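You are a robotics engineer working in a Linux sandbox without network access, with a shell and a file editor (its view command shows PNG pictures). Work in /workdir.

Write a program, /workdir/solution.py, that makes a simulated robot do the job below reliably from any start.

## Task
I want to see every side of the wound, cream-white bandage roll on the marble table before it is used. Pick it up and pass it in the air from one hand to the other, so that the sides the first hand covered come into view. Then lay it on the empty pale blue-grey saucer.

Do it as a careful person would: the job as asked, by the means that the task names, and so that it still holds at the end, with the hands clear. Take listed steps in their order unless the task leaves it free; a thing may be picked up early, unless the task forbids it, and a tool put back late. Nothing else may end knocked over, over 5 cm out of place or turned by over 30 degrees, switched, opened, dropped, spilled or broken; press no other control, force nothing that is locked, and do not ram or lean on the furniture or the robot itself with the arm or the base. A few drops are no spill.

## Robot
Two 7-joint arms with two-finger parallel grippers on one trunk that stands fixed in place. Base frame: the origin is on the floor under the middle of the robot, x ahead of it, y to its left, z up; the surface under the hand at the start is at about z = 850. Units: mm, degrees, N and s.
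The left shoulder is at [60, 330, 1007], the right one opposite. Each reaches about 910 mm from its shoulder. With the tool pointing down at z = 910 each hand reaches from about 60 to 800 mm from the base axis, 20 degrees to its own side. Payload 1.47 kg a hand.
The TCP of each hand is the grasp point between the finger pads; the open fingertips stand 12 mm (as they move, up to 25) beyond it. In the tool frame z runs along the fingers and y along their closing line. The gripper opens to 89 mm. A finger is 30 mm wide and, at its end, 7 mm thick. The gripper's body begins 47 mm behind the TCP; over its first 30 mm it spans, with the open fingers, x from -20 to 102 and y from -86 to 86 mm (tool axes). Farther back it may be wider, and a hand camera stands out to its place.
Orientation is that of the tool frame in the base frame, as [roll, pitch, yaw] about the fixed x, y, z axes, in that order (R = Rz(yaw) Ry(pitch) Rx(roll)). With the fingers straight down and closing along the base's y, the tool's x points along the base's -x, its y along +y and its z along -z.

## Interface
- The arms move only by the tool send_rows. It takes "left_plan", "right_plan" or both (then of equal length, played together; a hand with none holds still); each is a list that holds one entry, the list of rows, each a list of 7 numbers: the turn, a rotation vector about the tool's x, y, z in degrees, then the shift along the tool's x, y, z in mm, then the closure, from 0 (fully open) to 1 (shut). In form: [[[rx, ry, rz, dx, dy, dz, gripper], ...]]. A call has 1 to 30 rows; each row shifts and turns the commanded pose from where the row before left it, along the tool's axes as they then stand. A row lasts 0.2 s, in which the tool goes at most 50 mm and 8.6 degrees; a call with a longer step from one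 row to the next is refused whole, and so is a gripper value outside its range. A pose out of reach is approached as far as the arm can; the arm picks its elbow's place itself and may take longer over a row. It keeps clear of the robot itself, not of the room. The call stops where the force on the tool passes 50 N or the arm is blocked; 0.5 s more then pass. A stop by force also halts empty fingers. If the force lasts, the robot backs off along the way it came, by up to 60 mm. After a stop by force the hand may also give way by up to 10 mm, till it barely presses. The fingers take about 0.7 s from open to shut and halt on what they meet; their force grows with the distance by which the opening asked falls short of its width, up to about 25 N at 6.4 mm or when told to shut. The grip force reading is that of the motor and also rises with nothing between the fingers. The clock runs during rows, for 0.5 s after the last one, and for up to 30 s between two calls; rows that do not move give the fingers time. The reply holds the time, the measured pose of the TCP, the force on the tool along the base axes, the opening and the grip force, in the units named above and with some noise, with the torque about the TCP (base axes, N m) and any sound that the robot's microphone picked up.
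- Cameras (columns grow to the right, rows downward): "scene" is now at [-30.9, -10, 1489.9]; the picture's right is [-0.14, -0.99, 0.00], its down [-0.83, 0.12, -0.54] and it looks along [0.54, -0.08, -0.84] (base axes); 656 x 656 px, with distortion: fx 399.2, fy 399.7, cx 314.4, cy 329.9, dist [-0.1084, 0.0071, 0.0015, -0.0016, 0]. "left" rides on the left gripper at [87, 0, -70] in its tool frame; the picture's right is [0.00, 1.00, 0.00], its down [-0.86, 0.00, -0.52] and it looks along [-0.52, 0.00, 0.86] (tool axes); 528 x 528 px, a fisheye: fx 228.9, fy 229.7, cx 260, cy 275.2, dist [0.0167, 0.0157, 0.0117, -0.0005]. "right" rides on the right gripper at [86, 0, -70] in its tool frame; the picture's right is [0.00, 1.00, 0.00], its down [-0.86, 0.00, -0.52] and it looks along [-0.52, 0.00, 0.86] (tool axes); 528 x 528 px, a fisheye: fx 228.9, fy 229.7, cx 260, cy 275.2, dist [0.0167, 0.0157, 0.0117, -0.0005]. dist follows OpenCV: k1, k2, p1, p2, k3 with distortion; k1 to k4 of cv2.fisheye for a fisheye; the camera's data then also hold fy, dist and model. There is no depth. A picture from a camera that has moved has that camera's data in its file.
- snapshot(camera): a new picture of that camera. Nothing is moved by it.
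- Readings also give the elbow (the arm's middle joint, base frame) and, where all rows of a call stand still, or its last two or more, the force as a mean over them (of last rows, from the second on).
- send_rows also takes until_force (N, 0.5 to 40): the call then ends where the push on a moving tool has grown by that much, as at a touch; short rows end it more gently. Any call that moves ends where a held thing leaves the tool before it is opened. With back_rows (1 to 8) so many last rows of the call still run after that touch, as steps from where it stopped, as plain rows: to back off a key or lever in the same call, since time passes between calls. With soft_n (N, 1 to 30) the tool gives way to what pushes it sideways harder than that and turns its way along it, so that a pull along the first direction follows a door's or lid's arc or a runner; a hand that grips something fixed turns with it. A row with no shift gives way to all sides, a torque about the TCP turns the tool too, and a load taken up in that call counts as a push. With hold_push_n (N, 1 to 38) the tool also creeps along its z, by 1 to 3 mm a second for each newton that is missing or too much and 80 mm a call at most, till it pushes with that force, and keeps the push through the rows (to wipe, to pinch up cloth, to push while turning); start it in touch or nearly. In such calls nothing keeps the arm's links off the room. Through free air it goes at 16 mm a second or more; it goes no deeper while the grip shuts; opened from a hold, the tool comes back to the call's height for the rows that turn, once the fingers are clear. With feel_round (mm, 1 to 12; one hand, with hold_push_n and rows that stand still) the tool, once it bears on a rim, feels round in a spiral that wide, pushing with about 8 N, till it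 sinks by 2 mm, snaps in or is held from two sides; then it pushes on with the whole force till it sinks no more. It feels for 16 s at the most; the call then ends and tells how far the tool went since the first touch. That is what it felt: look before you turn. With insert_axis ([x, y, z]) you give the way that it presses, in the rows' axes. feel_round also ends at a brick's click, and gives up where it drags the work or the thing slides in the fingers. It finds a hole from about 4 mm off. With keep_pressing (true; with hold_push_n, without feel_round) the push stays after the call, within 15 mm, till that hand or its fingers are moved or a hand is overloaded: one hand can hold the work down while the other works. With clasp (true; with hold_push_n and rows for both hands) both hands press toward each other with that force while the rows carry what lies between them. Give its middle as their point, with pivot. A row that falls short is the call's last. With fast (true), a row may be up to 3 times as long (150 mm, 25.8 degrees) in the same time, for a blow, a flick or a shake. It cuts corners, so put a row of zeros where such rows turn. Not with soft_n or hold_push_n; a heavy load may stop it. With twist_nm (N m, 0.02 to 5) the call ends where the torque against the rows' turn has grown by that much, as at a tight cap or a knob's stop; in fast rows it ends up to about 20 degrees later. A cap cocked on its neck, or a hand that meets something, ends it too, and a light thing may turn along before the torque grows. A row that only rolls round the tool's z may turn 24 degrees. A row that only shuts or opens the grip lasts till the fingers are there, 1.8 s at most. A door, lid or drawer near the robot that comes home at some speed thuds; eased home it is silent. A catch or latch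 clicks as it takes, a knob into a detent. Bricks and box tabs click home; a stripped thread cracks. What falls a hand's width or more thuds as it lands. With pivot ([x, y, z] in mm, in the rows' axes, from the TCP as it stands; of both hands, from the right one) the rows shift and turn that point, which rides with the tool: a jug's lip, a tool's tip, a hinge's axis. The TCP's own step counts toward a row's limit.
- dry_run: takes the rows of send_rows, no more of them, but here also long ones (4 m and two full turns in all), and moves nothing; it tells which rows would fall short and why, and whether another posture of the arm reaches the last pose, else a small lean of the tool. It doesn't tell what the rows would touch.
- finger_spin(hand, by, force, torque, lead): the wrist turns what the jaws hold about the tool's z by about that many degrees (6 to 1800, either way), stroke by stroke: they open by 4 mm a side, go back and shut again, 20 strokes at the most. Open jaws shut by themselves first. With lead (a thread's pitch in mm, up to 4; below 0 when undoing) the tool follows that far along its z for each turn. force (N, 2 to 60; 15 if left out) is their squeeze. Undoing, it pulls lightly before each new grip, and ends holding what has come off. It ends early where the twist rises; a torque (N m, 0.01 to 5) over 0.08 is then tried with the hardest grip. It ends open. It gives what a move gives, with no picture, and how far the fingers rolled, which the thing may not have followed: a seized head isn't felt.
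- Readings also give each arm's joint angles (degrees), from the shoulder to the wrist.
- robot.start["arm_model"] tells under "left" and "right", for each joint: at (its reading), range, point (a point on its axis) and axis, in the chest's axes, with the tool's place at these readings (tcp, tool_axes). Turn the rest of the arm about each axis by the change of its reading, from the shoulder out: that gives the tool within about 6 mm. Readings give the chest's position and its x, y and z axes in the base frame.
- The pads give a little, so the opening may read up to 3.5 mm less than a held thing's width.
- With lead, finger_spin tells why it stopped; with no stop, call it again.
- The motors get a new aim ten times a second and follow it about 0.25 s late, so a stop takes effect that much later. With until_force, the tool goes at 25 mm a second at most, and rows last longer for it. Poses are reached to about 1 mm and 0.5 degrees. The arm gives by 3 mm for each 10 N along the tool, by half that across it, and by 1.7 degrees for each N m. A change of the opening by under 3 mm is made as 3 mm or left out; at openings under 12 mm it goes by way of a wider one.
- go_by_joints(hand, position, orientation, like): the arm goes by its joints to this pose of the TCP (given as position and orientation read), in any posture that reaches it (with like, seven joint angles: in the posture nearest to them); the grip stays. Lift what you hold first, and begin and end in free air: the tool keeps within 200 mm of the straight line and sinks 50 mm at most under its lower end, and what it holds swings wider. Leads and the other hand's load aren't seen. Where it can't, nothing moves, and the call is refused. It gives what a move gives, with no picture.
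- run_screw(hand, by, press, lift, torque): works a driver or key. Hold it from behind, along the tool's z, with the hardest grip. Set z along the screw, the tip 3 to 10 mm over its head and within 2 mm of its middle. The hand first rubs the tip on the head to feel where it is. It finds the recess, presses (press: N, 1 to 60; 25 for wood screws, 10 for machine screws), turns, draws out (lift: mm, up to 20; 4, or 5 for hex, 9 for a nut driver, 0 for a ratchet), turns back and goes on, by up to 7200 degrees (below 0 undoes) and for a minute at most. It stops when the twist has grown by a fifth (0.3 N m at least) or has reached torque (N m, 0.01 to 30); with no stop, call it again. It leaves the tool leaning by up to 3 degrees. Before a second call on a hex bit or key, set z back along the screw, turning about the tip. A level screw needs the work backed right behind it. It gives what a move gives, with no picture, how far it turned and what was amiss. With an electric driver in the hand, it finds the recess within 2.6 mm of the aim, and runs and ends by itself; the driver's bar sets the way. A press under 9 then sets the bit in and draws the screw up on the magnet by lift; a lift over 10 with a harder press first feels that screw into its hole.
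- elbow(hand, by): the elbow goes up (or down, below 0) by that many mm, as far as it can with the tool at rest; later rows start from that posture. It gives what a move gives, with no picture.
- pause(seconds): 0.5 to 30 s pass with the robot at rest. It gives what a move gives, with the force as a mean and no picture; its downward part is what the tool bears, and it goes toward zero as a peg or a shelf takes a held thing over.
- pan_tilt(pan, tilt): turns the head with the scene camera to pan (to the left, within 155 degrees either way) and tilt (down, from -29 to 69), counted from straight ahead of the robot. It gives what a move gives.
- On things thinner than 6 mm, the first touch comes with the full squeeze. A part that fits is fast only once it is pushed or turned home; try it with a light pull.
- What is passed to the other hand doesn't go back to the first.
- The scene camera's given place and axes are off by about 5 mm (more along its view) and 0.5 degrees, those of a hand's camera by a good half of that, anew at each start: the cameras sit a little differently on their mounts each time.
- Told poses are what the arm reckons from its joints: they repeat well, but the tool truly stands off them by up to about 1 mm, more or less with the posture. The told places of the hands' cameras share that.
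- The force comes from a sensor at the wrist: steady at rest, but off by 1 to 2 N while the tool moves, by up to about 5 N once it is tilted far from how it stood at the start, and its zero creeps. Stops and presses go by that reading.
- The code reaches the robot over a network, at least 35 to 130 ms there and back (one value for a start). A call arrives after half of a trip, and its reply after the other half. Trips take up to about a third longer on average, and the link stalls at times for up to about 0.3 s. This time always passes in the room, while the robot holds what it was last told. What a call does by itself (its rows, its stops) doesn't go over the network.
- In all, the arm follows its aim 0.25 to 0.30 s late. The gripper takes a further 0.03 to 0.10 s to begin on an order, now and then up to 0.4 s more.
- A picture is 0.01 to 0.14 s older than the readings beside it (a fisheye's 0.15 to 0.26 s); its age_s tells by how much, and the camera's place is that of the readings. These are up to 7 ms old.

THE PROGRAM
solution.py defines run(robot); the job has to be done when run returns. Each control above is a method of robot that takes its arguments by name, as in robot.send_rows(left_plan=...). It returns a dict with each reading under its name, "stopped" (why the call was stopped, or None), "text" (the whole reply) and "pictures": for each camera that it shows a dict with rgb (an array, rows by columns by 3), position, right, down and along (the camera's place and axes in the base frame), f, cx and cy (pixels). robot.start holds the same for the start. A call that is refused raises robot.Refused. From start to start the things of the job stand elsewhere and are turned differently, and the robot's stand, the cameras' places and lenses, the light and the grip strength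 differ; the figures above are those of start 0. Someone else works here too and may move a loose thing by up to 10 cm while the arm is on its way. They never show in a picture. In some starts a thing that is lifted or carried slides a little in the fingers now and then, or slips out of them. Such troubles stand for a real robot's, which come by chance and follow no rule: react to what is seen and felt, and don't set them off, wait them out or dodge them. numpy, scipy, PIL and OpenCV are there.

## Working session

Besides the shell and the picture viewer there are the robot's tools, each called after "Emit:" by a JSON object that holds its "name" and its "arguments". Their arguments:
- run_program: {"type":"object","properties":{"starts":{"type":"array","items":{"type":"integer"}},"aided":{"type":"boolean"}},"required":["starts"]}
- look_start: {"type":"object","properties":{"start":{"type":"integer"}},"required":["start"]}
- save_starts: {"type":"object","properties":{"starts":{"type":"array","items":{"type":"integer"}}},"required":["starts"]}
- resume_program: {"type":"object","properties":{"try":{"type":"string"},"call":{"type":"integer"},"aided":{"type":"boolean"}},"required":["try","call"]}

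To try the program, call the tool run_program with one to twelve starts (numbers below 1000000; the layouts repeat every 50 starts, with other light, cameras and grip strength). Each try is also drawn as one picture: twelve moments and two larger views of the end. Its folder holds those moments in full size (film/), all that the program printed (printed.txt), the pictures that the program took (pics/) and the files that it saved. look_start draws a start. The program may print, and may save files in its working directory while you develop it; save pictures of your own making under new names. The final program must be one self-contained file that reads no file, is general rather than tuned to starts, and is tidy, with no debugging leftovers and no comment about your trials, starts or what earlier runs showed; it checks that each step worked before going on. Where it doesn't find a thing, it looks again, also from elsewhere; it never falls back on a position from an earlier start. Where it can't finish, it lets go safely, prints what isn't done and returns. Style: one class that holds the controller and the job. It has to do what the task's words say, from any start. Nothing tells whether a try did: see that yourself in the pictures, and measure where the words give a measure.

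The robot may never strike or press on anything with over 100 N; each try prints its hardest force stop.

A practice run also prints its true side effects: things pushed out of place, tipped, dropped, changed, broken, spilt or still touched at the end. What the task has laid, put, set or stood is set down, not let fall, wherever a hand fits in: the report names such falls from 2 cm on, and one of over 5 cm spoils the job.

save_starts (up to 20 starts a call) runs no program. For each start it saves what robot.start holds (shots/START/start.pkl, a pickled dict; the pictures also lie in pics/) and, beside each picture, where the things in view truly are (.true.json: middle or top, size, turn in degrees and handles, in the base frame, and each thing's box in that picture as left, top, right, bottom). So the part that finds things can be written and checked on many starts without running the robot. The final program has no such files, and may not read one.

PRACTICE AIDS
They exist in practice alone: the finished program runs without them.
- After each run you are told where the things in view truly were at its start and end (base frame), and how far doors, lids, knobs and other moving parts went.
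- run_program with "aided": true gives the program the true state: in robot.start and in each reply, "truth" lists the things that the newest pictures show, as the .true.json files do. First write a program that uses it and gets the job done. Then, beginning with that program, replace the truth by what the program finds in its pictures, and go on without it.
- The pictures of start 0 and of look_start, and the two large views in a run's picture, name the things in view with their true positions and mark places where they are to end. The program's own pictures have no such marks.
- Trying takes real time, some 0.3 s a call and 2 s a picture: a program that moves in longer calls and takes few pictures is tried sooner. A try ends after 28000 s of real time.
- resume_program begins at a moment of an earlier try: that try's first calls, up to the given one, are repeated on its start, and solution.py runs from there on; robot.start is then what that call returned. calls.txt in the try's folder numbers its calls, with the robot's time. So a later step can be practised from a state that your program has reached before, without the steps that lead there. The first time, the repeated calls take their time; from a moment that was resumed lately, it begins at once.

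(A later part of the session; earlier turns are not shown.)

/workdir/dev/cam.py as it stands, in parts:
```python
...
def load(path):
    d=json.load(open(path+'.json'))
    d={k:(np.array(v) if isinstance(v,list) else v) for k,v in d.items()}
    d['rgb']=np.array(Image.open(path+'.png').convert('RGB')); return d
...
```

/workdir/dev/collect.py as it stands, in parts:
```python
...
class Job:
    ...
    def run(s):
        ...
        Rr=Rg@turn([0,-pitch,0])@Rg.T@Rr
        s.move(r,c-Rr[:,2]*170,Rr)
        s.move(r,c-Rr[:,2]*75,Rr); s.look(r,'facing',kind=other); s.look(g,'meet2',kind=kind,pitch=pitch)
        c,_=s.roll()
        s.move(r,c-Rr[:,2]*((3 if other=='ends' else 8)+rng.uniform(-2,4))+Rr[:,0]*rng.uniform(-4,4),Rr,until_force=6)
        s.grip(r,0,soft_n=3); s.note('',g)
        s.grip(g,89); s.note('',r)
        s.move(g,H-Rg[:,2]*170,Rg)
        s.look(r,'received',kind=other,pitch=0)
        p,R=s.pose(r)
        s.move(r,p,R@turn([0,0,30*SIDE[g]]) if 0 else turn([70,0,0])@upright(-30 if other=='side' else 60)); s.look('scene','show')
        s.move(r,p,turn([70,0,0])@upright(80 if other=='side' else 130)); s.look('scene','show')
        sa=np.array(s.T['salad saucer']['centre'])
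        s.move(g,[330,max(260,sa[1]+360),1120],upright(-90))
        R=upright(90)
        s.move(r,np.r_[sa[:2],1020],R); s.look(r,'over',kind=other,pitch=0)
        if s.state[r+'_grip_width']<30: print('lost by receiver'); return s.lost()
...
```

Emit:
{"name": "run_program", "arguments": {"starts": [1,2,4,7,11,13], "aided": true}}

```text
start 1: the program ran to its end; ended at 55 s after 43 calls; force stops 0; side effects: none; picture: runs/004_start1/film.png
truly, at the start (base frame, mm): bandage roll middle [365.0, 254.0, 873.0], turned -107.0 degrees; salad saucer middle [264.0, -422.0, 860.0], turned -17.0 degrees; brass pestle middle [487.0, -15.0, 869.0], turned 0.0 degrees; brass mortar middle [560.0, 90.0, 901.0], turned 90.0 degrees; blue thread reel middle [300.0, 227.0, 870.0], turned 90.0 degrees; espresso cup middle [520.0, 290.0, 879.0], turned 90.0 degrees; green olive middle [572.0, -114.0, 863.0], turned 47.0 degrees; green olive middle [565.0, -141.0, 863.0], turned 144.0 degrees; walnut middle [541.0, -249.0, 868.0], turned 60.0 degrees; green olive middle [608.0, -118.0, 863.0], turned 4.0 degrees; olive dish middle [590.0, -135.0, 858.0], turned 90.0 degrees; green olive middle [602.0, -144.0, 863.0], turned -56.0 degrees; green olive middle [585.0, -164.0, 863.0], turned -164.0 degrees; walnut middle [572.0, -281.0, 868.0], turned -129.0 degrees; walnut dish middle [570.0, -280.0, 858.0], turned 90.0 degrees; walnut middle [575.0, -321.0, 868.0], turned -176.0 degrees
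truly, at the end (base frame, mm): bandage roll middle [264.0, -423.0, 884.0], turned 0.0 degrees; salad saucer middle [264.0, -422.0, 860.0], turned -18.0 degrees; blue thread reel middle [300.0, 227.0, 870.0], turned 90.0 degrees; espresso cup middle [520.0, 290.0, 879.0], turned 90.0 degrees; almond cup middle [530.0, 380.0, 900.0], turned 90.0 degrees; walnut middle [541.0, -249.0, 868.0], turned 60.0 degrees; walnut middle [572.0, -281.0, 868.0], turned -129.0 degrees; walnut middle [575.0, -321.0, 868.0], turned -176.0 degrees; walnut dish middle [570.0, -280.0, 858.0], turned 90.0 degrees; brass mortar middle [560.0, 90.0, 901.0], turned 90.0 degrees; walnut middle [595.0, -249.0, 868.0], turned 165.0 degrees; green olive middle [565.0, -141.0, 863.0], turned 144.0 degrees; green olive middle [585.0, -164.0, 863.0], turned -164.0 degrees; brass pestle middle [487.0, -15.0, 869.0], turned 0.0 degrees; walnut middle [610.0, -287.0, 868.0], turned -128.0 degrees; green olive middle [572.0, -114.0, 863.0], turned 47.0 degrees
side end [264.0, -423.0, 884.0] [264.0, -422.0, 860.0]

start 2: the program ran to its end; ended at 56 s after 42 calls; force stops 0; side effects: none; picture: runs/004_start2/film.png
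truly, at the start (base frame, mm): bandage roll middle [380.0, 156.0, 873.0], turned 84.0 degrees; salad saucer middle [309.0, -355.0, 860.0], turned 127.0 degrees; blue thread reel middle [300.0, 147.0, 870.0], turned 90.0 degrees; brass pestle middle [487.0, -65.0, 869.0], turned 0.0 degrees; brass mortar middle [560.0, 40.0, 901.0], turned 90.0 degrees; walnut middle [541.0, -299.0, 868.0], turned 60.0 degrees; green olive middle [565.0, -191.0, 863.0], turned 144.0 degrees; green olive middle [572.0, -164.0, 863.0], turned 47.0 degrees; green olive middle [585.0, -214.0, 863.0], turned -164.0 degrees; espresso cup middle [520.0, 240.0, 879.0], turned 90.0 degrees; walnut middle [572.0, -331.0, 868.0], turned -129.0 degrees; olive dish middle [590.0, -185.0, 858.0], turned 90.0 degrees; green olive middle [602.0, -194.0, 863.0], turned -56.0 degrees; walnut middle [595.0, -299.0, 868.0], turned 165.0 degrees; walnut dish middle [570.0, -330.0, 858.0], turned 90.0 degrees; green olive middle [608.0, -168.0, 863.0], turned 4.0 degrees
truly, at the end (base frame, mm): bandage roll middle [309.0, -354.0, 884.0], turned -90.0 degrees; salad saucer middle [309.0, -355.0, 860.0], turned 127.0 degrees; blue thread reel middle [300.0, 147.0, 870.0], turned 90.0 degrees; espresso cup middle [520.0, 240.0, 879.0], turned 90.0 degrees; almond cup middle [530.0, 330.0, 900.0], turned 90.0 degrees; walnut middle [541.0, -299.0, 868.0], turned 60.0 degrees; brass pestle middle [487.0, -65.0, 869.0], turned 0.0 degrees; green olive middle [565.0, -191.0, 863.0], turned 144.0 degrees; walnut middle [572.0, -331.0, 868.0], turned -129.0 degrees; walnut dish middle [570.0, -330.0, 858.0], turned 90.0 degrees; green olive middle [585.0, -214.0, 863.0], turned -164.0 degrees; green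 olive middle [572.0, -164.0, 863.0], turned 47.0 degrees; walnut middle [595.0, -299.0, 868.0], turned 165.0 degrees; walnut middle [575.0, -371.0, 868.0], turned -176.0 degrees; olive dish middle [590.0, -185.0, 858.0], turned 90.0 degrees; green olive middle [602.0, -194.0, 863.0], turned -56.0 degrees
ends end [309.0, -354.0, 884.0] [309.0, -355.0, 860.0]

start 4: the program ran to its end; ended at 54 s after 42 calls; force stops 0; side effects: none; picture: runs/004_start4/film.png
truly, at the start (base frame, mm): bandage roll middle [411.0, 309.0, 873.0], turned 58.0 degrees; salad saucer middle [310.0, -91.0, 860.0], turned 57.0 degrees; brass pestle middle [487.0, -15.0, 869.0], turned 0.0 degrees; blue thread reel middle [300.0, 264.0, 870.0], turned 90.0 degrees; brass mortar middle [560.0, 90.0, 901.0], turned 90.0 degrees; green olive middle [572.0, -115.0, 863.0], turned 47.0 degrees; green olive middle [564.0, -141.0, 863.0], turned 144.0 degrees; green olive middle [608.0, -119.0, 863.0], turned 4.0 degrees; olive dish middle [590.0, -135.0, 858.0], turned 90.0 degrees; green olive middle [602.0, -144.0, 863.0], turned -56.0 degrees; green olive middle [584.0, -164.0, 863.0], turned -164.0 degrees; almond cup middle [530.0, 380.0, 900.0], turned 90.0 degrees; espresso cup middle [520.0, 290.0, 879.0], turned 90.0 degrees; walnut middle [541.0, -249.0, 868.0], turned 60.0 degrees; olive pitter plunger middle [800.0, -40.0, 1023.0], slid to -0.0 (shut 0.0, open 44.0); walnut middle [595.0, -249.0, 868.0], turned 165.0 degrees
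truly, at the end (base frame, mm): bandage roll middle [310.0, -91.0, 884.0], turned 90.0 degrees; salad saucer middle [310.0, -91.0, 860.0], turned 57.0 degrees; blue thread reel middle [300.0, 264.0, 870.0], turned 90.0 degrees; espresso cup middle [520.0, 290.0, 879.0], turned 90.0 degrees; almond cup middle [530.0, 380.0, 900.0], turned 90.0 degrees; walnut middle [541.0, -249.0, 868.0], turned 60.0 degrees; walnut middle [572.0, -281.0, 868.0], turned -129.0 degrees; walnut middle [575.0, -321.0, 868.0], turned -176.0 degrees; walnut dish middle [570.0, -280.0, 858.0], turned 90.0 degrees; walnut middle [595.0, -249.0, 868.0], turned 165.0 degrees; green olive middle [564.0, -141.0, 863.0], turned 144.0 degrees; brass mortar middle [560.0, 90.0, 901.0], turned 90.0 degrees; green olive middle [584.0, -164.0, 863.0], turned -164.0 degrees; brass pestle middle [487.0, -15.0, 869.0], turned 0.0 degrees; walnut middle [610.0, -287.0, 868.0], turned -128.0 degrees; green olive middle [572.0, -115.0, 863.0], turned 47.0 degrees
truly, parts that move: olive pitter plunger slides from 0 (shut) to 44 (open) mm: -0 at the start, -0 to -0 on the way, -0 at the end
ends end [310.0, -91.0, 884.0] [310.0, -91.0, 860.0]

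start 7: the program ran to its end; ended at 63 s after 45 calls; force stops 0; side effects: none; picture: runs/004_start7/film.png
truly, at the start (base frame, mm): bandage roll middle [417.0, 85.0, 873.0], turned -8.0 degrees; salad saucer middle [259.0, -58.0, 860.0], turned -123.0 degrees; espresso cup middle [520.0, 240.0, 879.0], turned 90.0 degrees; almond cup middle [530.0, 330.0, 900.0], turned 90.0 degrees; brass pestle middle [487.0, -65.0, 869.0], turned 0.0 degrees; brass mortar middle [560.0, 40.0, 901.0], turned 90.0 degrees; blue thread reel middle [210.0, 300.0, 870.0], turned 90.0 degrees; green olive middle [565.0, -191.0, 863.0], turned 144.0 degrees; green olive middle [572.0, -164.0, 863.0], turned 47.0 degrees; walnut middle [541.0, -299.0, 868.0], turned 60.0 degrees; green olive middle [585.0, -214.0, 863.0], turned -164.0 degrees; olive dish middle [590.0, -185.0, 858.0], turned 90.0 degrees; green olive middle [602.0, -194.0, 863.0], turned -56.0 degrees; green olive middle [608.0, -168.0, 863.0], turned 4.0 degrees; walnut middle [572.0, -331.0, 868.0], turned -129.0 degrees; walnut middle [595.0, -299.0, 868.0], turned 165.0 degrees
truly, at the end (base frame, mm): bandage roll middle [259.0, -58.0, 884.0], turned -180.0 degrees; salad saucer middle [259.0, -58.0, 860.0], turned -123.0 degrees; blue thread reel middle [210.0, 300.0, 870.0], turned 90.0 degrees; almond cup middle [530.0, 330.0, 900.0], turned 90.0 degrees; espresso cup middle [520.0, 240.0, 879.0], turned 90.0 degrees; walnut middle [541.0, -299.0, 868.0], turned 60.0 degrees; brass pestle middle [487.0, -65.0, 869.0], turned 0.0 degrees; green olive middle [565.0, -191.0, 863.0], turned 144.0 degrees; walnut middle [572.0, -331.0, 868.0], turned -129.0 degrees; walnut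 dish middle [570.0, -330.0, 858.0], turned 90.0 degrees; green olive middle [585.0, -214.0, 863.0], turned -164.0 degrees; green olive middle [572.0, -164.0, 863.0], turned 47.0 degrees; walnut middle [595.0, -299.0, 868.0], turned 165.0 degrees; walnut middle [575.0, -371.0, 868.0], turned -176.0 degrees; olive dish middle [590.0, -185.0, 858.0], turned 90.0 degrees; green olive middle [602.0, -194.0, 863.0], turned -56.0 degrees
side end [259.0, -58.0, 884.0] [259.0, -58.0, 860.0]

start 11: the program ran to its end; ended at 59 s after 44 calls; force stops 0; side effects: none; picture: runs/004_start11/film.png
truly, at the start (base frame, mm): bandage roll middle [212.0, 85.0, 873.0], turned -94.0 degrees; salad saucer middle [372.0, -515.0, 860.0], turned -127.0 degrees; water glass middle [600.0, -460.0, 903.0], turned 90.0 degrees; orange half middle [545.0, -575.0, 868.0], turned 84.0 degrees; walnut middle [575.0, -371.0, 868.0], turned -176.0 degrees; walnut middle [541.0, -299.0, 868.0], turned 60.0 degrees; brass pestle middle [487.0, -65.0, 869.0], turned 0.0 degrees; walnut middle [572.0, -331.0, 868.0], turned -129.0 degrees; walnut dish middle [570.0, -330.0, 858.0], turned 90.0 degrees; walnut middle [610.0, -337.0, 868.0], turned -128.0 degrees; orange half middle [543.0, -659.0, 868.0], turned 85.0 degrees; blue thread reel middle [300.0, 162.0, 870.0], turned 90.0 degrees; walnut middle [595.0, -299.0, 868.0], turned 165.0 degrees; orange half middle [630.0, -574.0, 868.0], turned 88.0 degrees; brass mortar middle [560.0, 40.0, 901.0], turned 90.0 degrees; orange middle [501.0, -750.0, 886.0]
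truly, at the end (base frame, mm): bandage roll middle [373.0, -514.0, 884.0], turned 0.0 degrees; salad saucer middle [372.0, -515.0, 860.0], turned -127.0 degrees; blue thread reel middle [300.0, 162.0, 870.0], turned 90.0 degrees; espresso cup middle [520.0, 240.0, 879.0], turned 90.0 degrees; almond cup middle [530.0, 330.0, 900.0], turned 90.0 degrees; walnut middle [541.0, -299.0, 868.0], turned 60.0 degrees; brass pestle middle [487.0, -65.0, 869.0], turned 0.0 degrees; green olive middle [565.0, -191.0, 863.0], turned 144.0 degrees; walnut middle [572.0, -331.0, 868.0], turned -129.0 degrees; walnut dish middle [570.0, -330.0, 858.0], turned 90.0 degrees; green olive middle [585.0, -214.0, 863.0], turned -164.0 degrees; green olive middle [572.0, -164.0, 863.0], turned 47.0 degrees; walnut middle [595.0, -299.0, 868.0], turned 165.0 degrees; walnut middle [575.0, -371.0, 868.0], turned -176.0 degrees; olive dish middle [590.0, -185.0, 858.0], turned 90.0 degrees; green olive middle [602.0, -194.0, 863.0], turned -56.0 degrees
side end [373.0, -514.0, 884.0] [372.0, -515.0, 860.0]

start 13: the program ran to its end; ended at 58 s after 42 calls; force stops 0; side effects: none; picture: runs/004_start13/film.png
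truly, at the start (base frame, mm): bandage roll middle [428.0, 226.0, 873.0], turned 86.0 degrees; salad saucer middle [336.0, -64.0, 860.0], turned 51.0 degrees; brass pestle middle [487.0, -65.0, 869.0], turned 0.0 degrees; brass mortar middle [560.0, 40.0, 901.0], turned 90.0 degrees; blue thread reel middle [300.0, 182.0, 870.0], turned 90.0 degrees; green olive middle [572.0, -164.0, 863.0], turned 47.0 degrees; green olive middle [565.0, -191.0, 863.0], turned 144.0 degrees; olive dish middle [590.0, -185.0, 858.0], turned 90.0 degrees; green olive middle [608.0, -168.0, 863.0], turned 4.0 degrees; green olive middle [585.0, -214.0, 863.0], turned -164.0 degrees; green olive middle [602.0, -194.0, 863.0], turned -56.0 degrees; espresso cup middle [520.0, 240.0, 879.0], turned 90.0 degrees; almond cup middle [530.0, 330.0, 900.0], turned 90.0 degrees; walnut middle [541.0, -299.0, 868.0], turned 60.0 degrees; walnut middle [595.0, -299.0, 868.0], turned 165.0 degrees; walnut middle [572.0, -331.0, 868.0], turned -129.0 degrees
truly, at the end (base frame, mm): bandage roll middle [335.0, -64.0, 884.0], turned 90.0 degrees; salad saucer middle [336.0, -64.0, 860.0], turned 51.0 degrees; blue thread reel middle [300.0, 182.0, 870.0], turned 90.0 degrees; almond cup middle [530.0, 330.0, 900.0], turned 90.0 degrees; espresso cup middle [520.0, 240.0, 879.0], turned 90.0 degrees; walnut middle [541.0, -299.0, 868.0], turned 60.0 degrees; brass pestle middle [487.0, -65.0, 869.0], turned 0.0 degrees; green olive middle [565.0, -191.0, 863.0], turned 144.0 degrees; walnut middle [572.0, -331.0, 868.0], turned -129.0 degrees; walnut dish middle [570.0, -330.0, 858.0], turned 90.0 degrees; green olive middle [585.0, -214.0, 863.0], turned -164.0 degrees; green olive middle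 [572.0, -164.0, 863.0], turned 47.0 degrees; walnut middle [595.0, -299.0, 868.0], turned 165.0 degrees; walnut middle [575.0, -371.0, 868.0], turned -176.0 degrees; olive dish middle [590.0, -185.0, 858.0], turned 90.0 degrees; green olive middle [602.0, -194.0, 863.0], turned -56.0 degrees
ends end [335.0, -64.0, 884.0] [336.0, -64.0, 860.0]
```

Emit:
{"name": "run_program", "arguments": {"starts": [50,53,55,56,58,59,60,62,65,66,67,69], "aided": true}}

```text
start 50: the program ran to its end; ended at 55 s after 42 calls; force stops 0; side effects: none; picture: runs/005_start50/film.png
truly, at the start (base frame, mm): bandage roll middle [363.0, 142.0, 873.0], turned 24.0 degrees; salad saucer middle [364.0, -224.0, 860.0], turned 164.0 degrees; brass mortar middle [560.0, 40.0, 901.0], turned 90.0 degrees; espresso cup middle [520.0, 240.0, 879.0], turned 90.0 degrees; brass pestle middle [487.0, -65.0, 869.0], turned 0.0 degrees; almond cup middle [530.0, 330.0, 900.0], turned 90.0 degrees; walnut middle [541.0, -299.0, 868.0], turned 60.0 degrees; green olive middle [564.0, -191.0, 863.0], turned 144.0 degrees; blue thread reel middle [300.0, 393.0, 870.0], turned 90.0 degrees; green olive middle [572.0, -165.0, 863.0], turned 47.0 degrees; green olive middle [584.0, -214.0, 863.0], turned -164.0 degrees; walnut middle [572.0, -331.0, 868.0], turned -129.0 degrees; olive dish middle [590.0, -185.0, 858.0], turned 90.0 degrees; green olive middle [602.0, -194.0, 863.0], turned -56.0 degrees; walnut middle [595.0, -299.0, 868.0], turned 165.0 degrees; green olive middle [608.0, -169.0, 863.0], turned 4.0 degrees
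truly, at the end (base frame, mm): bandage roll middle [364.0, -224.0, 884.0], turned 90.0 degrees; salad saucer middle [364.0, -224.0, 860.0], turned 164.0 degrees; blue thread reel middle [300.0, 393.0, 870.0], turned 90.0 degrees; espresso cup middle [520.0, 240.0, 879.0], turned 90.0 degrees; almond cup middle [530.0, 330.0, 900.0], turned 90.0 degrees; walnut middle [541.0, -299.0, 868.0], turned 60.0 degrees; brass pestle middle [487.0, -65.0, 869.0], turned 0.0 degrees; green olive middle [564.0, -191.0, 863.0], turned 144.0 degrees; walnut middle [572.0, -331.0, 868.0], turned -129.0 degrees; walnut dish middle [570.0, -330.0, 858.0], turned 90.0 degrees; green olive middle [584.0, -214.0, 863.0], turned -164.0 degrees; green olive middle [572.0, -165.0, 863.0], turned 47.0 degrees; walnut middle [595.0, -299.0, 868.0], turned 165.0 degrees; walnut middle [575.0, -371.0, 868.0], turned -176.0 degrees; olive dish middle [590.0, -185.0, 858.0], turned 90.0 degrees; green olive middle [602.0, -194.0, 863.0], turned -56.0 degrees
ends end [364.0, -224.0, 884.0] [364.0, -224.0, 860.0]

start 53: the program ran to its end; ended at 60 s after 44 calls; force stops 0; side effects: none; picture: runs/005_start53/film.png
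truly, at the start (base frame, mm): bandage roll middle [293.0, 15.0, 873.0], turned 51.0 degrees; salad saucer middle [312.0, -159.0, 860.0], turned -164.0 degrees; brass mortar middle [560.0, 40.0, 901.0], turned 90.0 degrees; espresso cup middle [520.0, 240.0, 879.0], turned 90.0 degrees; brass pestle middle [487.0, -65.0, 869.0], turned 0.0 degrees; blue thread reel middle [358.0, 300.0, 870.0], turned 90.0 degrees; almond cup middle [530.0, 330.0, 900.0], turned 90.0 degrees; walnut middle [541.0, -299.0, 868.0], turned 60.0 degrees; green olive middle [565.0, -191.0, 863.0], turned 144.0 degrees; walnut middle [572.0, -331.0, 868.0], turned -129.0 degrees; green olive middle [572.0, -164.0, 863.0], turned 47.0 degrees; walnut dish middle [570.0, -330.0, 858.0], turned 90.0 degrees; green olive middle [585.0, -214.0, 863.0], turned -164.0 degrees; walnut middle [575.0, -371.0, 868.0], turned -176.0 degrees; walnut middle [595.0, -299.0, 868.0], turned 165.0 degrees; olive dish middle [590.0, -185.0, 858.0], turned 90.0 degrees
truly, at the end (base frame, mm): bandage roll middle [313.0, -160.0, 884.0], turned -179.0 degrees; salad saucer middle [312.0, -159.0, 860.0], turned -164.0 degrees; blue thread reel middle [358.0, 300.0, 870.0], turned 90.0 degrees; espresso cup middle [520.0, 240.0, 879.0], turned 90.0 degrees; almond cup middle [530.0, 330.0, 900.0], turned 90.0 degrees; walnut middle [541.0, -299.0, 868.0], turned 60.0 degrees; brass pestle middle [487.0, -65.0, 869.0], turned 0.0 degrees; green olive middle [565.0, -191.0, 863.0], turned 144.0 degrees; walnut middle [572.0, -331.0, 868.0], turned -129.0 degrees; walnut dish middle [570.0, -330.0, 858.0], turned 90.0 degrees; green olive middle [585.0, -214.0, 863.0], turned -164.0 degrees; green olive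 middle [572.0, -164.0, 863.0], turned 47.0 degrees; walnut middle [595.0, -299.0, 868.0], turned 165.0 degrees; walnut middle [575.0, -371.0, 868.0], turned -176.0 degrees; olive dish middle [590.0, -185.0, 858.0], turned 90.0 degrees; green olive middle [602.0, -194.0, 863.0], turned -56.0 degrees
side end [313.0, -160.0, 884.0] [312.0, -159.0, 860.0]

start 55: the program ran to its end; ended at 53 s after 42 calls; force stops 0; side effects: none; picture: runs/005_start55/film.png
truly, at the start (base frame, mm): bandage roll middle [282.0, 270.0, 873.0], turned -71.0 degrees; salad saucer middle [334.0, -64.0, 860.0], turned 7.0 degrees; almond cup middle [530.0, 280.0, 900.0], turned 90.0 degrees; blue thread reel middle [200.0, 250.0, 870.0], turned 90.0 degrees; espresso cup middle [520.0, 190.0, 879.0], turned 90.0 degrees; brass pestle middle [487.0, -115.0, 869.0], turned 0.0 degrees; brass mortar middle [560.0, -10.0, 901.0], turned 90.0 degrees; date middle [574.0, 410.0, 863.0], turned -43.0 degrees; date middle [554.0, 451.0, 863.0], turned -97.0 degrees; date middle [594.0, 438.0, 863.0], turned 90.0 degrees; zest grater middle [500.0, 600.0, 947.0], turned 90.0 degrees; date middle [616.0, 396.0, 863.0], turned -166.0 degrees; date middle [580.0, 485.0, 863.0], turned 125.0 degrees; date dish middle [610.0, 450.0, 858.0], turned 90.0 degrees; date middle [634.0, 428.0, 863.0], turned 162.0 degrees; green olive middle [572.0, -214.0, 863.0], turned 47.0 degrees
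truly, at the end (base frame, mm): bandage roll middle [334.0, -64.0, 884.0], turned 90.0 degrees; salad saucer middle [334.0, -63.0, 860.0], turned 6.0 degrees; blue thread reel middle [200.0, 250.0, 870.0], turned 90.0 degrees; almond cup middle [530.0, 280.0, 900.0], turned 90.0 degrees; brass pestle middle [487.0, -115.0, 869.0], turned 0.0 degrees; espresso cup middle [520.0, 190.0, 879.0], turned 90.0 degrees; walnut middle [542.0, -349.0, 868.0], turned 60.0 degrees; green olive middle [565.0, -241.0, 863.0], turned 144.0 degrees; green olive middle [572.0, -214.0, 863.0], turned 47.0 degrees; green olive middle [585.0, -264.0, 863.0], turned -164.0 degrees; walnut middle [572.0, -381.0, 868.0], turned -129.0 degrees; olive dish middle [590.0, -235.0, 858.0], turned 90.0 degrees; date middle [574.0, 410.0, 863.0], turned -43.0 degrees; green olive middle [602.0, -244.0, 863.0], turned -56.0 degrees; date middle [554.0, 451.0, 863.0], turned -97.0 degrees; walnut dish middle [570.0, -380.0, 858.0], turned 90.0 degrees
ends end [334.0, -64.0, 884.0] [334.0, -63.0, 860.0]

start 56: the program ran to its end; ended at 54 s after 42 calls; force stops 0; side effects: none; picture: runs/005_start56/film.png
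truly, at the start (base frame, mm): bandage roll middle [364.0, 221.0, 873.0], turned 27.0 degrees; salad saucer middle [288.0, -3.0, 860.0], turned 38.0 degrees; brass pestle middle [487.0, -15.0, 869.0], turned 0.0 degrees; brass mortar middle [560.0, 90.0, 901.0], turned 90.0 degrees; green olive middle [572.0, -115.0, 863.0], turned 47.0 degrees; green olive middle [564.0, -141.0, 863.0], turned 144.0 degrees; green olive middle [608.0, -119.0, 863.0], turned 4.0 degrees; olive dish middle [590.0, -135.0, 858.0], turned 90.0 degrees; green olive middle [602.0, -144.0, 863.0], turned -56.0 degrees; green olive middle [584.0, -164.0, 863.0], turned -164.0 degrees; blue thread reel middle [300.0, 291.0, 870.0], turned 90.0 degrees; walnut middle [541.0, -249.0, 868.0], turned 60.0 degrees; olive pitter plunger middle [800.0, -40.0, 1023.0], slid to -0.0 (shut 0.0, open 44.0); walnut middle [595.0, -249.0, 868.0], turned 165.0 degrees; walnut middle [572.0, -281.0, 868.0], turned -129.0 degrees; espresso cup middle [520.0, 290.0, 879.0], turned 90.0 degrees
truly, at the end (base frame, mm): bandage roll middle [287.0, -2.0, 884.0], turned 90.0 degrees; salad saucer middle [288.0, -2.0, 860.0], turned 38.0 degrees; blue thread reel middle [300.0, 291.0, 870.0], turned 90.0 degrees; almond cup middle [530.0, 380.0, 900.0], turned 90.0 degrees; espresso cup middle [520.0, 290.0, 879.0], turned 90.0 degrees; walnut middle [541.0, -249.0, 868.0], turned 60.0 degrees; walnut middle [572.0, -281.0, 868.0], turned -129.0 degrees; walnut middle [575.0, -321.0, 868.0], turned -176.0 degrees; walnut dish middle [570.0, -280.0, 858.0], turned 90.0 degrees; walnut middle [595.0, -249.0, 868.0], turned 165.0 degrees; green olive middle [564.0, -141.0, 863.0], turned 144.0 degrees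; green olive middle [584.0, -164.0, 863.0], turned -164.0 degrees; brass pestle middle [487.0, -15.0, 869.0], turned 0.0 degrees; walnut middle [610.0, -287.0, 868.0], turned -128.0 degrees; green olive middle [572.0, -115.0, 863.0], turned 47.0 degrees; water glass middle [600.0, -410.0, 903.0], turned 90.0 degrees
truly, parts that move: olive pitter plunger slides from 0 (shut) to 44 (open) mm: -0 at the start, -0 to -0 on the way, -0 at the end
ends end [287.0, -2.0, 884.0] [288.0, -2.0, 860.0]

start 58: the program ran to its end; ended at 56 s after 43 calls; force stops 0; side effects: none; picture: runs/005_start58/film.png
truly, at the start (base frame, mm): bandage roll middle [359.0, -22.0, 873.0], turned 113.0 degrees; salad saucer middle [299.0, -203.0, 860.0], turned 111.0 degrees; walnut middle [542.0, -349.0, 868.0], turned 60.0 degrees; blue thread reel middle [300.0, 214.0, 870.0], turned 90.0 degrees; brass pestle middle [487.0, -115.0, 869.0], turned 0.0 degrees; green olive middle [565.0, -241.0, 863.0], turned 144.0 degrees; walnut middle [572.0, -381.0, 868.0], turned -129.0 degrees; green olive middle [585.0, -264.0, 863.0], turned -164.0 degrees; green olive middle [572.0, -214.0, 863.0], turned 47.0 degrees; walnut dish middle [570.0, -380.0, 858.0], turned 90.0 degrees; walnut middle [595.0, -349.0, 868.0], turned 165.0 degrees; walnut middle [575.0, -421.0, 868.0], turned -176.0 degrees; brass mortar middle [560.0, -10.0, 901.0], turned 90.0 degrees; olive dish middle [590.0, -235.0, 858.0], turned 90.0 degrees; green olive middle [602.0, -244.0, 863.0], turned -56.0 degrees; espresso cup middle [520.0, 190.0, 879.0], turned 90.0 degrees
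truly, at the end (base frame, mm): bandage roll middle [300.0, -203.0, 884.0], turned -90.0 degrees; salad saucer middle [299.0, -203.0, 860.0], turned 111.0 degrees; blue thread reel middle [300.0, 214.0, 870.0], turned 90.0 degrees; almond cup middle [530.0, 280.0, 900.0], turned 90.0 degrees; espresso cup middle [520.0, 190.0, 879.0], turned 90.0 degrees; brass pestle middle [487.0, -115.0, 869.0], turned 0.0 degrees; walnut middle [542.0, -349.0, 868.0], turned 60.0 degrees; green olive middle [565.0, -241.0, 863.0], turned 144.0 degrees; green olive middle [572.0, -214.0, 863.0], turned 47.0 degrees; green olive middle [585.0, -264.0, 863.0], turned -164.0 degrees; walnut middle [572.0, -381.0, 868.0], turned -129.0 degrees; olive dish middle [590.0, -235.0, 858.0], turned 90.0 degrees; green olive middle [602.0, -244.0, 863.0], turned -56.0 degrees; walnut dish middle [570.0, -380.0, 858.0], turned 90.0 degrees; walnut middle [595.0, -349.0, 868.0], turned 165.0 degrees; green olive middle [608.0, -218.0, 863.0], turned 4.0 degrees
ends end [300.0, -203.0, 884.0] [299.0, -203.0, 860.0]

start 59: the program ran to its end; ended at 58 s after 43 calls; force stops 0; side effects: none; picture: runs/005_start59/film.png
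truly, at the start (base frame, mm): bandage roll middle [269.0, 3.0, 873.0], turned -68.0 degrees; salad saucer middle [283.0, -206.0, 860.0], turned -140.0 degrees; brass mortar middle [560.0, 90.0, 901.0], turned 90.0 degrees; brass pestle middle [487.0, -15.0, 869.0], turned 0.0 degrees; walnut middle [541.0, -249.0, 868.0], turned 60.0 degrees; olive pitter plunger middle [800.0, -40.0, 1023.0], slid to -0.0 (shut 0.0, open 44.0); walnut middle [572.0, -281.0, 868.0], turned -129.0 degrees; espresso cup middle [520.0, 290.0, 879.0], turned 90.0 degrees; walnut middle [575.0, -321.0, 868.0], turned -176.0 degrees; walnut dish middle [570.0, -280.0, 858.0], turned 90.0 degrees; green olive middle [572.0, -114.0, 863.0], turned 47.0 degrees; green olive middle [608.0, -118.0, 863.0], turned 4.0 degrees; walnut middle [595.0, -249.0, 868.0], turned 165.0 degrees; water glass middle [600.0, -410.0, 903.0], turned 90.0 degrees; green olive middle [565.0, -141.0, 863.0], turned 144.0 degrees; walnut middle [610.0, -287.0, 868.0], turned -128.0 degrees
truly, at the end (base frame, mm): bandage roll middle [282.0, -206.0, 884.0], turned 90.0 degrees; salad saucer middle [283.0, -206.0, 860.0], turned -140.0 degrees; blue thread reel middle [300.0, 251.0, 870.0], turned 90.0 degrees; espresso cup middle [520.0, 290.0, 879.0], turned 90.0 degrees; almond cup middle [530.0, 380.0, 900.0], turned 90.0 degrees; walnut middle [541.0, -249.0, 868.0], turned 60.0 degrees; walnut middle [572.0, -281.0, 868.0], turned -129.0 degrees; walnut middle [575.0, -321.0, 868.0], turned -176.0 degrees; walnut dish middle [570.0, -280.0, 858.0], turned 90.0 degrees; brass mortar middle [560.0, 90.0, 901.0], turned 90.0 degrees; walnut middle [595.0, -249.0, 868.0], turned 165.0 degrees; green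 olive middle [565.0, -141.0, 863.0], turned 144.0 degrees; green olive middle [585.0, -164.0, 863.0], turned -164.0 degrees; brass pestle middle [487.0, -15.0, 869.0], turned 0.0 degrees; walnut middle [610.0, -287.0, 868.0], turned -128.0 degrees; green olive middle [572.0, -114.0, 863.0], turned 47.0 degrees
truly, parts that move: olive pitter plunger slides from 0 (shut) to 44 (open) mm: -0 at the start, -0 to -0 on the way, -0 at the end
ends end [282.0, -206.0, 884.0] [283.0, -206.0, 860.0]

start 60: the program ran to its end; ended at 56 s after 42 calls; force stops 0; side effects: none; picture: runs/005_start60/film.png
truly, at the start (base frame, mm): bandage roll middle [327.0, 344.0, 873.0], turned -67.0 degrees; salad saucer middle [353.0, 88.0, 860.0], turned 18.0 degrees; brass pestle middle [487.0, -15.0, 869.0], turned 0.0 degrees; brass mortar middle [560.0, 90.0, 901.0], turned 90.0 degrees; blue thread reel middle [300.0, 439.0, 870.0], turned 90.0 degrees; almond cup middle [530.0, 380.0, 900.0], turned 90.0 degrees; espresso cup middle [520.0, 290.0, 879.0], turned 90.0 degrees; green olive middle [572.0, -114.0, 863.0], turned 47.0 degrees; green olive middle [565.0, -141.0, 863.0], turned 144.0 degrees; green olive middle [608.0, -118.0, 863.0], turned 4.0 degrees; olive dish middle [590.0, -135.0, 858.0], turned 90.0 degrees; green olive middle [602.0, -144.0, 863.0], turned -56.0 degrees; green olive middle [585.0, -164.0, 863.0], turned -164.0 degrees; walnut middle [541.0, -249.0, 868.0], turned 60.0 degrees; date middle [574.0, 510.0, 863.0], turned -43.0 degrees; date middle [554.0, 551.0, 863.0], turned -97.0 degrees
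truly, at the end (base frame, mm): bandage roll middle [351.0, 88.0, 884.0], turned 90.0 degrees; salad saucer middle [353.0, 88.0, 860.0], turned 18.0 degrees; blue thread reel middle [300.0, 439.0, 870.0], turned 90.0 degrees; almond cup middle [530.0, 380.0, 900.0], turned 90.0 degrees; walnut middle [541.0, -249.0, 868.0], turned 60.0 degrees; espresso cup middle [520.0, 290.0, 879.0], turned 90.0 degrees; walnut middle [572.0, -281.0, 868.0], turned -129.0 degrees; walnut middle [575.0, -321.0, 868.0], turned -176.0 degrees; walnut dish middle [570.0, -280.0, 858.0], turned 90.0 degrees; date middle [554.0, 551.0, 863.0], turned -97.0 degrees; date middle [574.0, 510.0, 863.0], turned -43.0 degrees; walnut middle [595.0, -249.0, 868.0], turned 165.0 degrees; zest grater middle [500.0, 700.0, 947.0], turned 90.0 degrees; green olive middle [565.0, -141.0, 863.0], turned 144.0 degrees; green olive middle [585.0, -164.0, 863.0], turned -164.0 degrees; brass pestle middle [487.0, -15.0, 869.0], turned 0.0 degrees
truly, parts that move: olive pitter plunger slides from 0 (shut) to 44 (open) mm: -0 at the start, -0 to -0 on the way, -0 at the end
ends end [351.0, 88.0, 884.0] [353.0, 88.0, 860.0]

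start 62: the program ran to its end; ended at 61 s after 44 calls; force stops 0; side effects: none; picture: runs/005_start62/film.png
truly, at the start (base frame, mm): bandage roll middle [205.0, 24.0, 873.0], turned 43.0 degrees; salad saucer middle [270.0, -191.0, 860.0], turned -42.0 degrees; water glass middle [600.0, -410.0, 903.0], turned 90.0 degrees; walnut middle [575.0, -321.0, 868.0], turned -176.0 degrees; brass pestle middle [487.0, -15.0, 869.0], turned 0.0 degrees; orange half middle [545.0, -525.0, 868.0], turned 83.0 degrees; walnut middle [572.0, -281.0, 868.0], turned -129.0 degrees; walnut middle [541.0, -249.0, 868.0], turned 60.0 degrees; walnut dish middle [570.0, -280.0, 858.0], turned 90.0 degrees; brass mortar middle [560.0, 90.0, 901.0], turned 90.0 degrees; walnut middle [610.0, -287.0, 868.0], turned -128.0 degrees; walnut middle [595.0, -249.0, 868.0], turned 165.0 degrees; orange half middle [630.0, -525.0, 868.0], turned 88.0 degrees; orange half middle [543.0, -609.0, 868.0], turned 85.0 degrees; green olive middle [572.0, -115.0, 863.0], turned 47.0 degrees; green olive middle [564.0, -141.0, 863.0], turned 144.0 degrees
truly, at the end (base frame, mm): bandage roll middle [271.0, -191.0, 883.0], turned 180.0 degrees; salad saucer middle [270.0, -191.0, 860.0], turned -42.0 degrees; blue thread reel middle [300.0, 263.0, 870.0], turned 90.0 degrees; espresso cup middle [520.0, 290.0, 879.0], turned 90.0 degrees; almond cup middle [530.0, 380.0, 900.0], turned 90.0 degrees; walnut middle [541.0, -249.0, 868.0], turned 60.0 degrees; walnut middle [572.0, -281.0, 868.0], turned -129.0 degrees; walnut middle [575.0, -321.0, 868.0], turned -176.0 degrees; walnut dish middle [570.0, -280.0, 858.0], turned 90.0 degrees; brass mortar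 middle [560.0, 90.0, 901.0], turned 90.0 degrees; walnut middle [595.0, -249.0, 868.0], turned 165.0 degrees; green olive middle [564.0, -141.0, 863.0], turned 144.0 degrees; green olive middle [584.0, -164.0, 863.0], turned -164.0 degrees; brass pestle middle [487.0, -15.0, 869.0], turned 0.0 degrees; walnut middle [610.0, -287.0, 868.0], turned -128.0 degrees; green olive middle [572.0, -115.0, 863.0], turned 47.0 degrees
side end [271.0, -191.0, 883.0] [270.0, -191.0, 860.0]

start 65: the program ran to its end; ended at 55 s after 42 calls; force stops 0; side effects: none; picture: runs/005_start65/film.png
truly, at the start (base frame, mm): bandage roll middle [246.0, 283.0, 873.0], turned -154.0 degrees; salad saucer middle [257.0, 48.0, 860.0], turned 49.0 degrees; blue thread reel middle [361.0, 350.0, 870.0], turned 90.0 degrees; brass pestle middle [487.0, -15.0, 869.0], turned 0.0 degrees; almond cup middle [530.0, 380.0, 900.0], turned 90.0 degrees; brass mortar middle [560.0, 90.0, 901.0], turned 90.0 degrees; espresso cup middle [520.0, 290.0, 879.0], turned 90.0 degrees; green olive middle [572.0, -115.0, 863.0], turned 47.0 degrees; date middle [575.0, 510.0, 863.0], turned -43.0 degrees; green olive middle [564.0, -141.0, 863.0], turned 144.0 degrees; date middle [554.0, 551.0, 863.0], turned -97.0 degrees; green olive middle [608.0, -119.0, 863.0], turned 4.0 degrees; olive dish middle [590.0, -135.0, 858.0], turned 90.0 degrees; zest grater middle [500.0, 700.0, 947.0], turned 90.0 degrees; date middle [594.0, 537.0, 863.0], turned 90.0 degrees; green olive middle [602.0, -144.0, 863.0], turned -56.0 degrees
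truly, at the end (base frame, mm): bandage roll middle [258.0, 49.0, 884.0], turned -90.0 degrees; salad saucer middle [257.0, 48.0, 860.0], turned 49.0 degrees; blue thread reel middle [361.0, 350.0, 870.0], turned 90.0 degrees; almond cup middle [530.0, 380.0, 900.0], turned 90.0 degrees; walnut middle [541.0, -249.0, 868.0], turned 60.0 degrees; espresso cup middle [520.0, 290.0, 879.0], turned 90.0 degrees; walnut middle [572.0, -281.0, 868.0], turned -129.0 degrees; walnut middle [575.0, -321.0, 868.0], turned -176.0 degrees; walnut dish middle [570.0, -280.0, 858.0], turned 90.0 degrees; walnut middle [595.0, -249.0, 868.0], turned 165.0 degrees; date middle [575.0, 510.0, 863.0], turned -43.0 degrees; green olive middle [564.0, -141.0, 863.0], turned 144.0 degrees; date middle [554.0, 551.0, 863.0], turned -97.0 degrees; green olive middle [584.0, -164.0, 863.0], turned -164.0 degrees; brass pestle middle [487.0, -15.0, 869.0], turned 0.0 degrees; walnut middle [610.0, -287.0, 868.0], turned -128.0 degrees
truly, parts that move: olive pitter plunger slides from 0 (shut) to 44 (open) mm: -0 at the start, -0 to -0 on the way, -0 at the end
ends end [258.0, 49.0, 884.0] [257.0, 48.0, 860.0]

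start 66: the program ran to its end; ended at 55 s after 42 calls; force stops 0; side effects: none; picture: runs/005_start66/film.png
truly, at the start (base frame, mm): bandage roll middle [207.0, 106.0, 873.0], turned -101.0 degrees; salad saucer middle [338.0, -239.0, 860.0], turned -165.0 degrees; brass mortar middle [560.0, 40.0, 901.0], turned 90.0 degrees; espresso cup middle [520.0, 240.0, 879.0], turned 90.0 degrees; brass pestle middle [487.0, -65.0, 869.0], turned 0.0 degrees; walnut middle [541.0, -299.0, 868.0], turned 60.0 degrees; almond cup middle [530.0, 330.0, 900.0], turned 90.0 degrees; walnut middle [572.0, -331.0, 868.0], turned -129.0 degrees; walnut middle [575.0, -371.0, 868.0], turned -176.0 degrees; walnut dish middle [570.0, -330.0, 858.0], turned 90.0 degrees; walnut middle [595.0, -299.0, 868.0], turned 165.0 degrees; green olive middle [565.0, -191.0, 863.0], turned 144.0 degrees; green olive middle [585.0, -214.0, 863.0], turned -164.0 degrees; walnut middle [610.0, -337.0, 868.0], turned -128.0 degrees; green olive middle [572.0, -164.0, 863.0], turned 47.0 degrees; water glass middle [600.0, -460.0, 903.0], turned 90.0 degrees
truly, at the end (base frame, mm): bandage roll middle [340.0, -238.0, 884.0], turned 90.0 degrees; salad saucer middle [338.0, -239.0, 860.0], turned -165.0 degrees; blue thread reel middle [300.0, 397.0, 870.0], turned 90.0 degrees; espresso cup middle [520.0, 240.0, 879.0], turned 90.0 degrees; almond cup middle [530.0, 330.0, 900.0], turned 90.0 degrees; walnut middle [541.0, -299.0, 868.0], turned 60.0 degrees; brass pestle middle [487.0, -65.0, 869.0], turned 0.0 degrees; green olive middle [565.0, -191.0, 863.0], turned 144.0 degrees; walnut middle [572.0, -331.0, 868.0], turned -129.0 degrees; walnut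 dish middle [570.0, -330.0, 858.0], turned 90.0 degrees; green olive middle [585.0, -214.0, 863.0], turned -164.0 degrees; green olive middle [572.0, -164.0, 863.0], turned 47.0 degrees; walnut middle [595.0, -299.0, 868.0], turned 165.0 degrees; walnut middle [575.0, -371.0, 868.0], turned -176.0 degrees; olive dish middle [590.0, -185.0, 858.0], turned 90.0 degrees; green olive middle [602.0, -194.0, 863.0], turned -56.0 degrees
ends end [340.0, -238.0, 884.0] [338.0, -239.0, 860.0]

start 67: the program ran to its end; ended at 61 s after 43 calls; force stops 0; side effects: none; picture: runs/005_start67/film.png
truly, at the start (base frame, mm): bandage roll middle [369.0, -162.0, 873.0], turned 33.0 degrees; salad saucer middle [338.0, -356.0, 860.0], turned 32.0 degrees; brass pestle middle [487.0, -65.0, 869.0], turned 0.0 degrees; orange half middle [545.0, -575.0, 868.0], turned 84.0 degrees; brass mortar middle [560.0, 40.0, 901.0], turned 90.0 degrees; orange half middle [543.0, -659.0, 868.0], turned 85.0 degrees; orange middle [501.0, -750.0, 886.0]; water glass middle [600.0, -460.0, 903.0], turned 90.0 degrees; blue thread reel middle [300.0, 147.0, 870.0], turned 90.0 degrees; orange half middle [630.0, -574.0, 868.0], turned 88.0 degrees; walnut middle [575.0, -371.0, 868.0], turned -176.0 degrees; green olive middle [572.0, -164.0, 863.0], turned 47.0 degrees; orange half middle [628.0, -659.0, 868.0], turned 82.0 degrees; green olive middle [565.0, -191.0, 863.0], turned 144.0 degrees; walnut middle [572.0, -331.0, 868.0], turned -129.0 degrees; walnut middle [541.0, -299.0, 868.0], turned 60.0 degrees
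truly, at the end (base frame, mm): bandage roll middle [339.0, -354.0, 884.0], turned 90.0 degrees; salad saucer middle [338.0, -356.0, 860.0], turned 32.0 degrees; blue thread reel middle [300.0, 147.0, 870.0], turned 90.0 degrees; espresso cup middle [520.0, 240.0, 879.0], turned 90.0 degrees; almond cup middle [530.0, 330.0, 900.0], turned 90.0 degrees; walnut middle [541.0, -299.0, 868.0], turned 60.0 degrees; brass pestle middle [487.0, -65.0, 869.0], turned 0.0 degrees; green olive middle [565.0, -191.0, 863.0], turned 144.0 degrees; walnut middle [572.0, -331.0, 868.0], turned -129.0 degrees; walnut dish middle [570.0, -330.0, 858.0], turned 90.0 degrees; green olive middle [585.0, -214.0, 863.0], turned -164.0 degrees; green olive middle [572.0, -164.0, 863.0], turned 47.0 degrees; walnut middle [595.0, -299.0, 868.0], turned 165.0 degrees; walnut middle [575.0, -371.0, 868.0], turned -176.0 degrees; olive dish middle [590.0, -185.0, 858.0], turned 90.0 degrees; green olive middle [602.0, -194.0, 863.0], turned -56.0 degrees
ends end [339.0, -354.0, 884.0] [338.0, -356.0, 860.0]

start 69: the program ran to its end; ended at 57 s after 42 calls; force stops 0; side effects: none; picture: runs/005_start69/film.png
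truly, at the start (base frame, mm): bandage roll middle [439.0, 221.0, 873.0], turned 106.0 degrees; salad saucer middle [422.0, -85.0, 860.0], turned 176.0 degrees; brass pestle middle [537.0, -65.0, 869.0], turned 0.0 degrees; brass mortar middle [610.0, 40.0, 901.0], turned 90.0 degrees; green olive middle [622.0, -164.0, 863.0], turned 47.0 degrees; green olive middle [615.0, -191.0, 863.0], turned 144.0 degrees; olive dish middle [640.0, -185.0, 858.0], turned 90.0 degrees; green olive middle [635.0, -214.0, 863.0], turned -164.0 degrees; green olive middle [658.0, -168.0, 863.0], turned 4.0 degrees; green olive middle [652.0, -194.0, 863.0], turned -56.0 degrees; blue thread reel middle [350.0, 429.0, 870.0], turned 90.0 degrees; espresso cup middle [570.0, 240.0, 879.0], turned 90.0 degrees; walnut middle [591.0, -299.0, 868.0], turned 60.0 degrees; almond cup middle [580.0, 330.0, 900.0], turned 90.0 degrees; walnut middle [645.0, -299.0, 868.0], turned 165.0 degrees; walnut middle [622.0, -331.0, 868.0], turned -129.0 degrees
truly, at the end (base frame, mm): bandage roll middle [422.0, -85.0, 884.0], turned -90.0 degrees; salad saucer middle [422.0, -85.0, 860.0], turned 176.0 degrees; blue thread reel middle [350.0, 429.0, 870.0], turned 90.0 degrees; almond cup middle [580.0, 330.0, 900.0], turned 90.0 degrees; espresso cup middle [570.0, 240.0, 879.0], turned 90.0 degrees; walnut middle [591.0, -299.0, 868.0], turned 60.0 degrees; brass pestle middle [537.0, -65.0, 869.0], turned 0.0 degrees; green olive middle [615.0, -191.0, 863.0], turned 144.0 degrees; walnut middle [622.0, -331.0, 868.0], turned -129.0 degrees; walnut dish middle [620.0, -330.0, 858.0], turned 90.0 degrees; green olive middle [622.0, -164.0, 863.0], turned 47.0 degrees; green olive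 middle [635.0, -214.0, 863.0], turned -164.0 degrees; walnut middle [625.0, -371.0, 868.0], turned -176.0 degrees; walnut middle [645.0, -299.0, 868.0], turned 165.0 degrees; olive dish middle [640.0, -185.0, 858.0], turned 90.0 degrees; green olive middle [652.0, -194.0, 863.0], turned -56.0 degrees
ends end [422.0, -85.0, 884.0] [422.0, -85.0, 860.0]
```

```bash
cd /workdir; cat > dev/data.py <<'E'
import pickle, glob, numpy as np, re
def runs(pat='runs/00[45]_*'):
    for d in sorted(glob.glob(pat)):
        try: yield int(re.search(r'start(\d+)',d).group(1)), pickle.load(open(d+'/data.pkl','rb'))
        except FileNotFoundError: pass
E
python3 - <<'E'
import sys; sys.path.insert(0,'dev')
from data import *
from PIL import Image
for s,D in runs():
    o=[]
    for v in D:
        if v['tag'] in('gripped','meet','meet2','received','over','low'):
            p,R=v['pose']; t=v['truth'].get('bandage roll')
            o.append(str(np.round(R.T@(np.array(t['centre'])-p)).astype(int).tolist()).replace(' ','') if t else None)
    print(s,*o)
R=dict(runs())
im=Image.new('RGB',(400*5,400*4))
for j,s in enumerate((2,53)):
    k=0
    for v in R[s]:
        if v['tag'] in('above','pre','gripped','meet2','facing','received','over','low','laid') or (v['tag']=='home' and v['cam']=='left'):
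            im.paste(Image.fromarray(v['rgb']).resize((400,400)),(400*(k%5),400*(2*j+k//5))); k+=1
im.save('dev/a.png')
E
```

```text
1 [-1,0,10] [-1,-1,10] [-1,-1,10] [2,-1,2] [2,1,2] [3,0,3]
11 [5,0,10] [4,0,10] [5,0,10] [-1,0,1] [-1,0,2] [-1,-1,7]
13 [-5,0,8] [-6,1,10] [-6,1,10] [3,0,13] [4,0,11] [3,0,12]
2 [5,0,8] [6,0,12] [5,0,11] [0,0,7] [0,0,7] [-1,1,7]
4 [-2,0,4] [-5,-1,11] [-5,-1,11] [0,0,11] [0,0,10] [-1,0,9]
7 [-6,0,12] [-6,0,13] [-6,0,13] [-1,0,6] [0,0,6] [-1,0,7]
50 [-4,1,6] [-5,0,6] [-4,0,6] [1,0,7] [-1,0,9] [-1,0,10]
53 [-2,0,14] [-3,0,14] [-3,0,14] [-2,-1,8] [-2,0,8] [-2,0,8]
55 [2,0,5] [1,0,4] [1,0,4] [-2,0,10] [-8,0,16] [-7,0,15]
56 [-1,1,8] [0,1,8] [0,1,8] [2,1,12] [2,0,12] [2,0,12]
58 [2,0,7] [1,0,7] [2,0,6] [0,0,7] [1,1,7] [0,0,7]
59 [-3,0,5] [-3,0,4] [-3,0,4] [2,0,6] [1,0,6] [1,0,6]
60 [3,0,2] [1,1,5] [1,2,5] [1,-1,8] [0,-1,7] [0,0,7]
62 [-3,0,13] [-3,-1,12] [-3,-1,12] [2,0,5] [0,0,5] [1,0,6]
65 [6,0,4] [6,-1,4] [5,0,3] [2,0,8] [1,0,8] [2,1,13]
66 [4,0,6] [5,-1,6] [4,-1,6] [2,-1,8] [3,-1,8] [3,-1,8]
67 [-6,0,4] [-6,0,4] [-6,-1,4] [0,0,7] [-12,0,14] [-13,0,14]
69 [-6,0,6] [-5,0,6] [-5,0,6] [3,-1,12] [5,0,15] [5,1,15]
```

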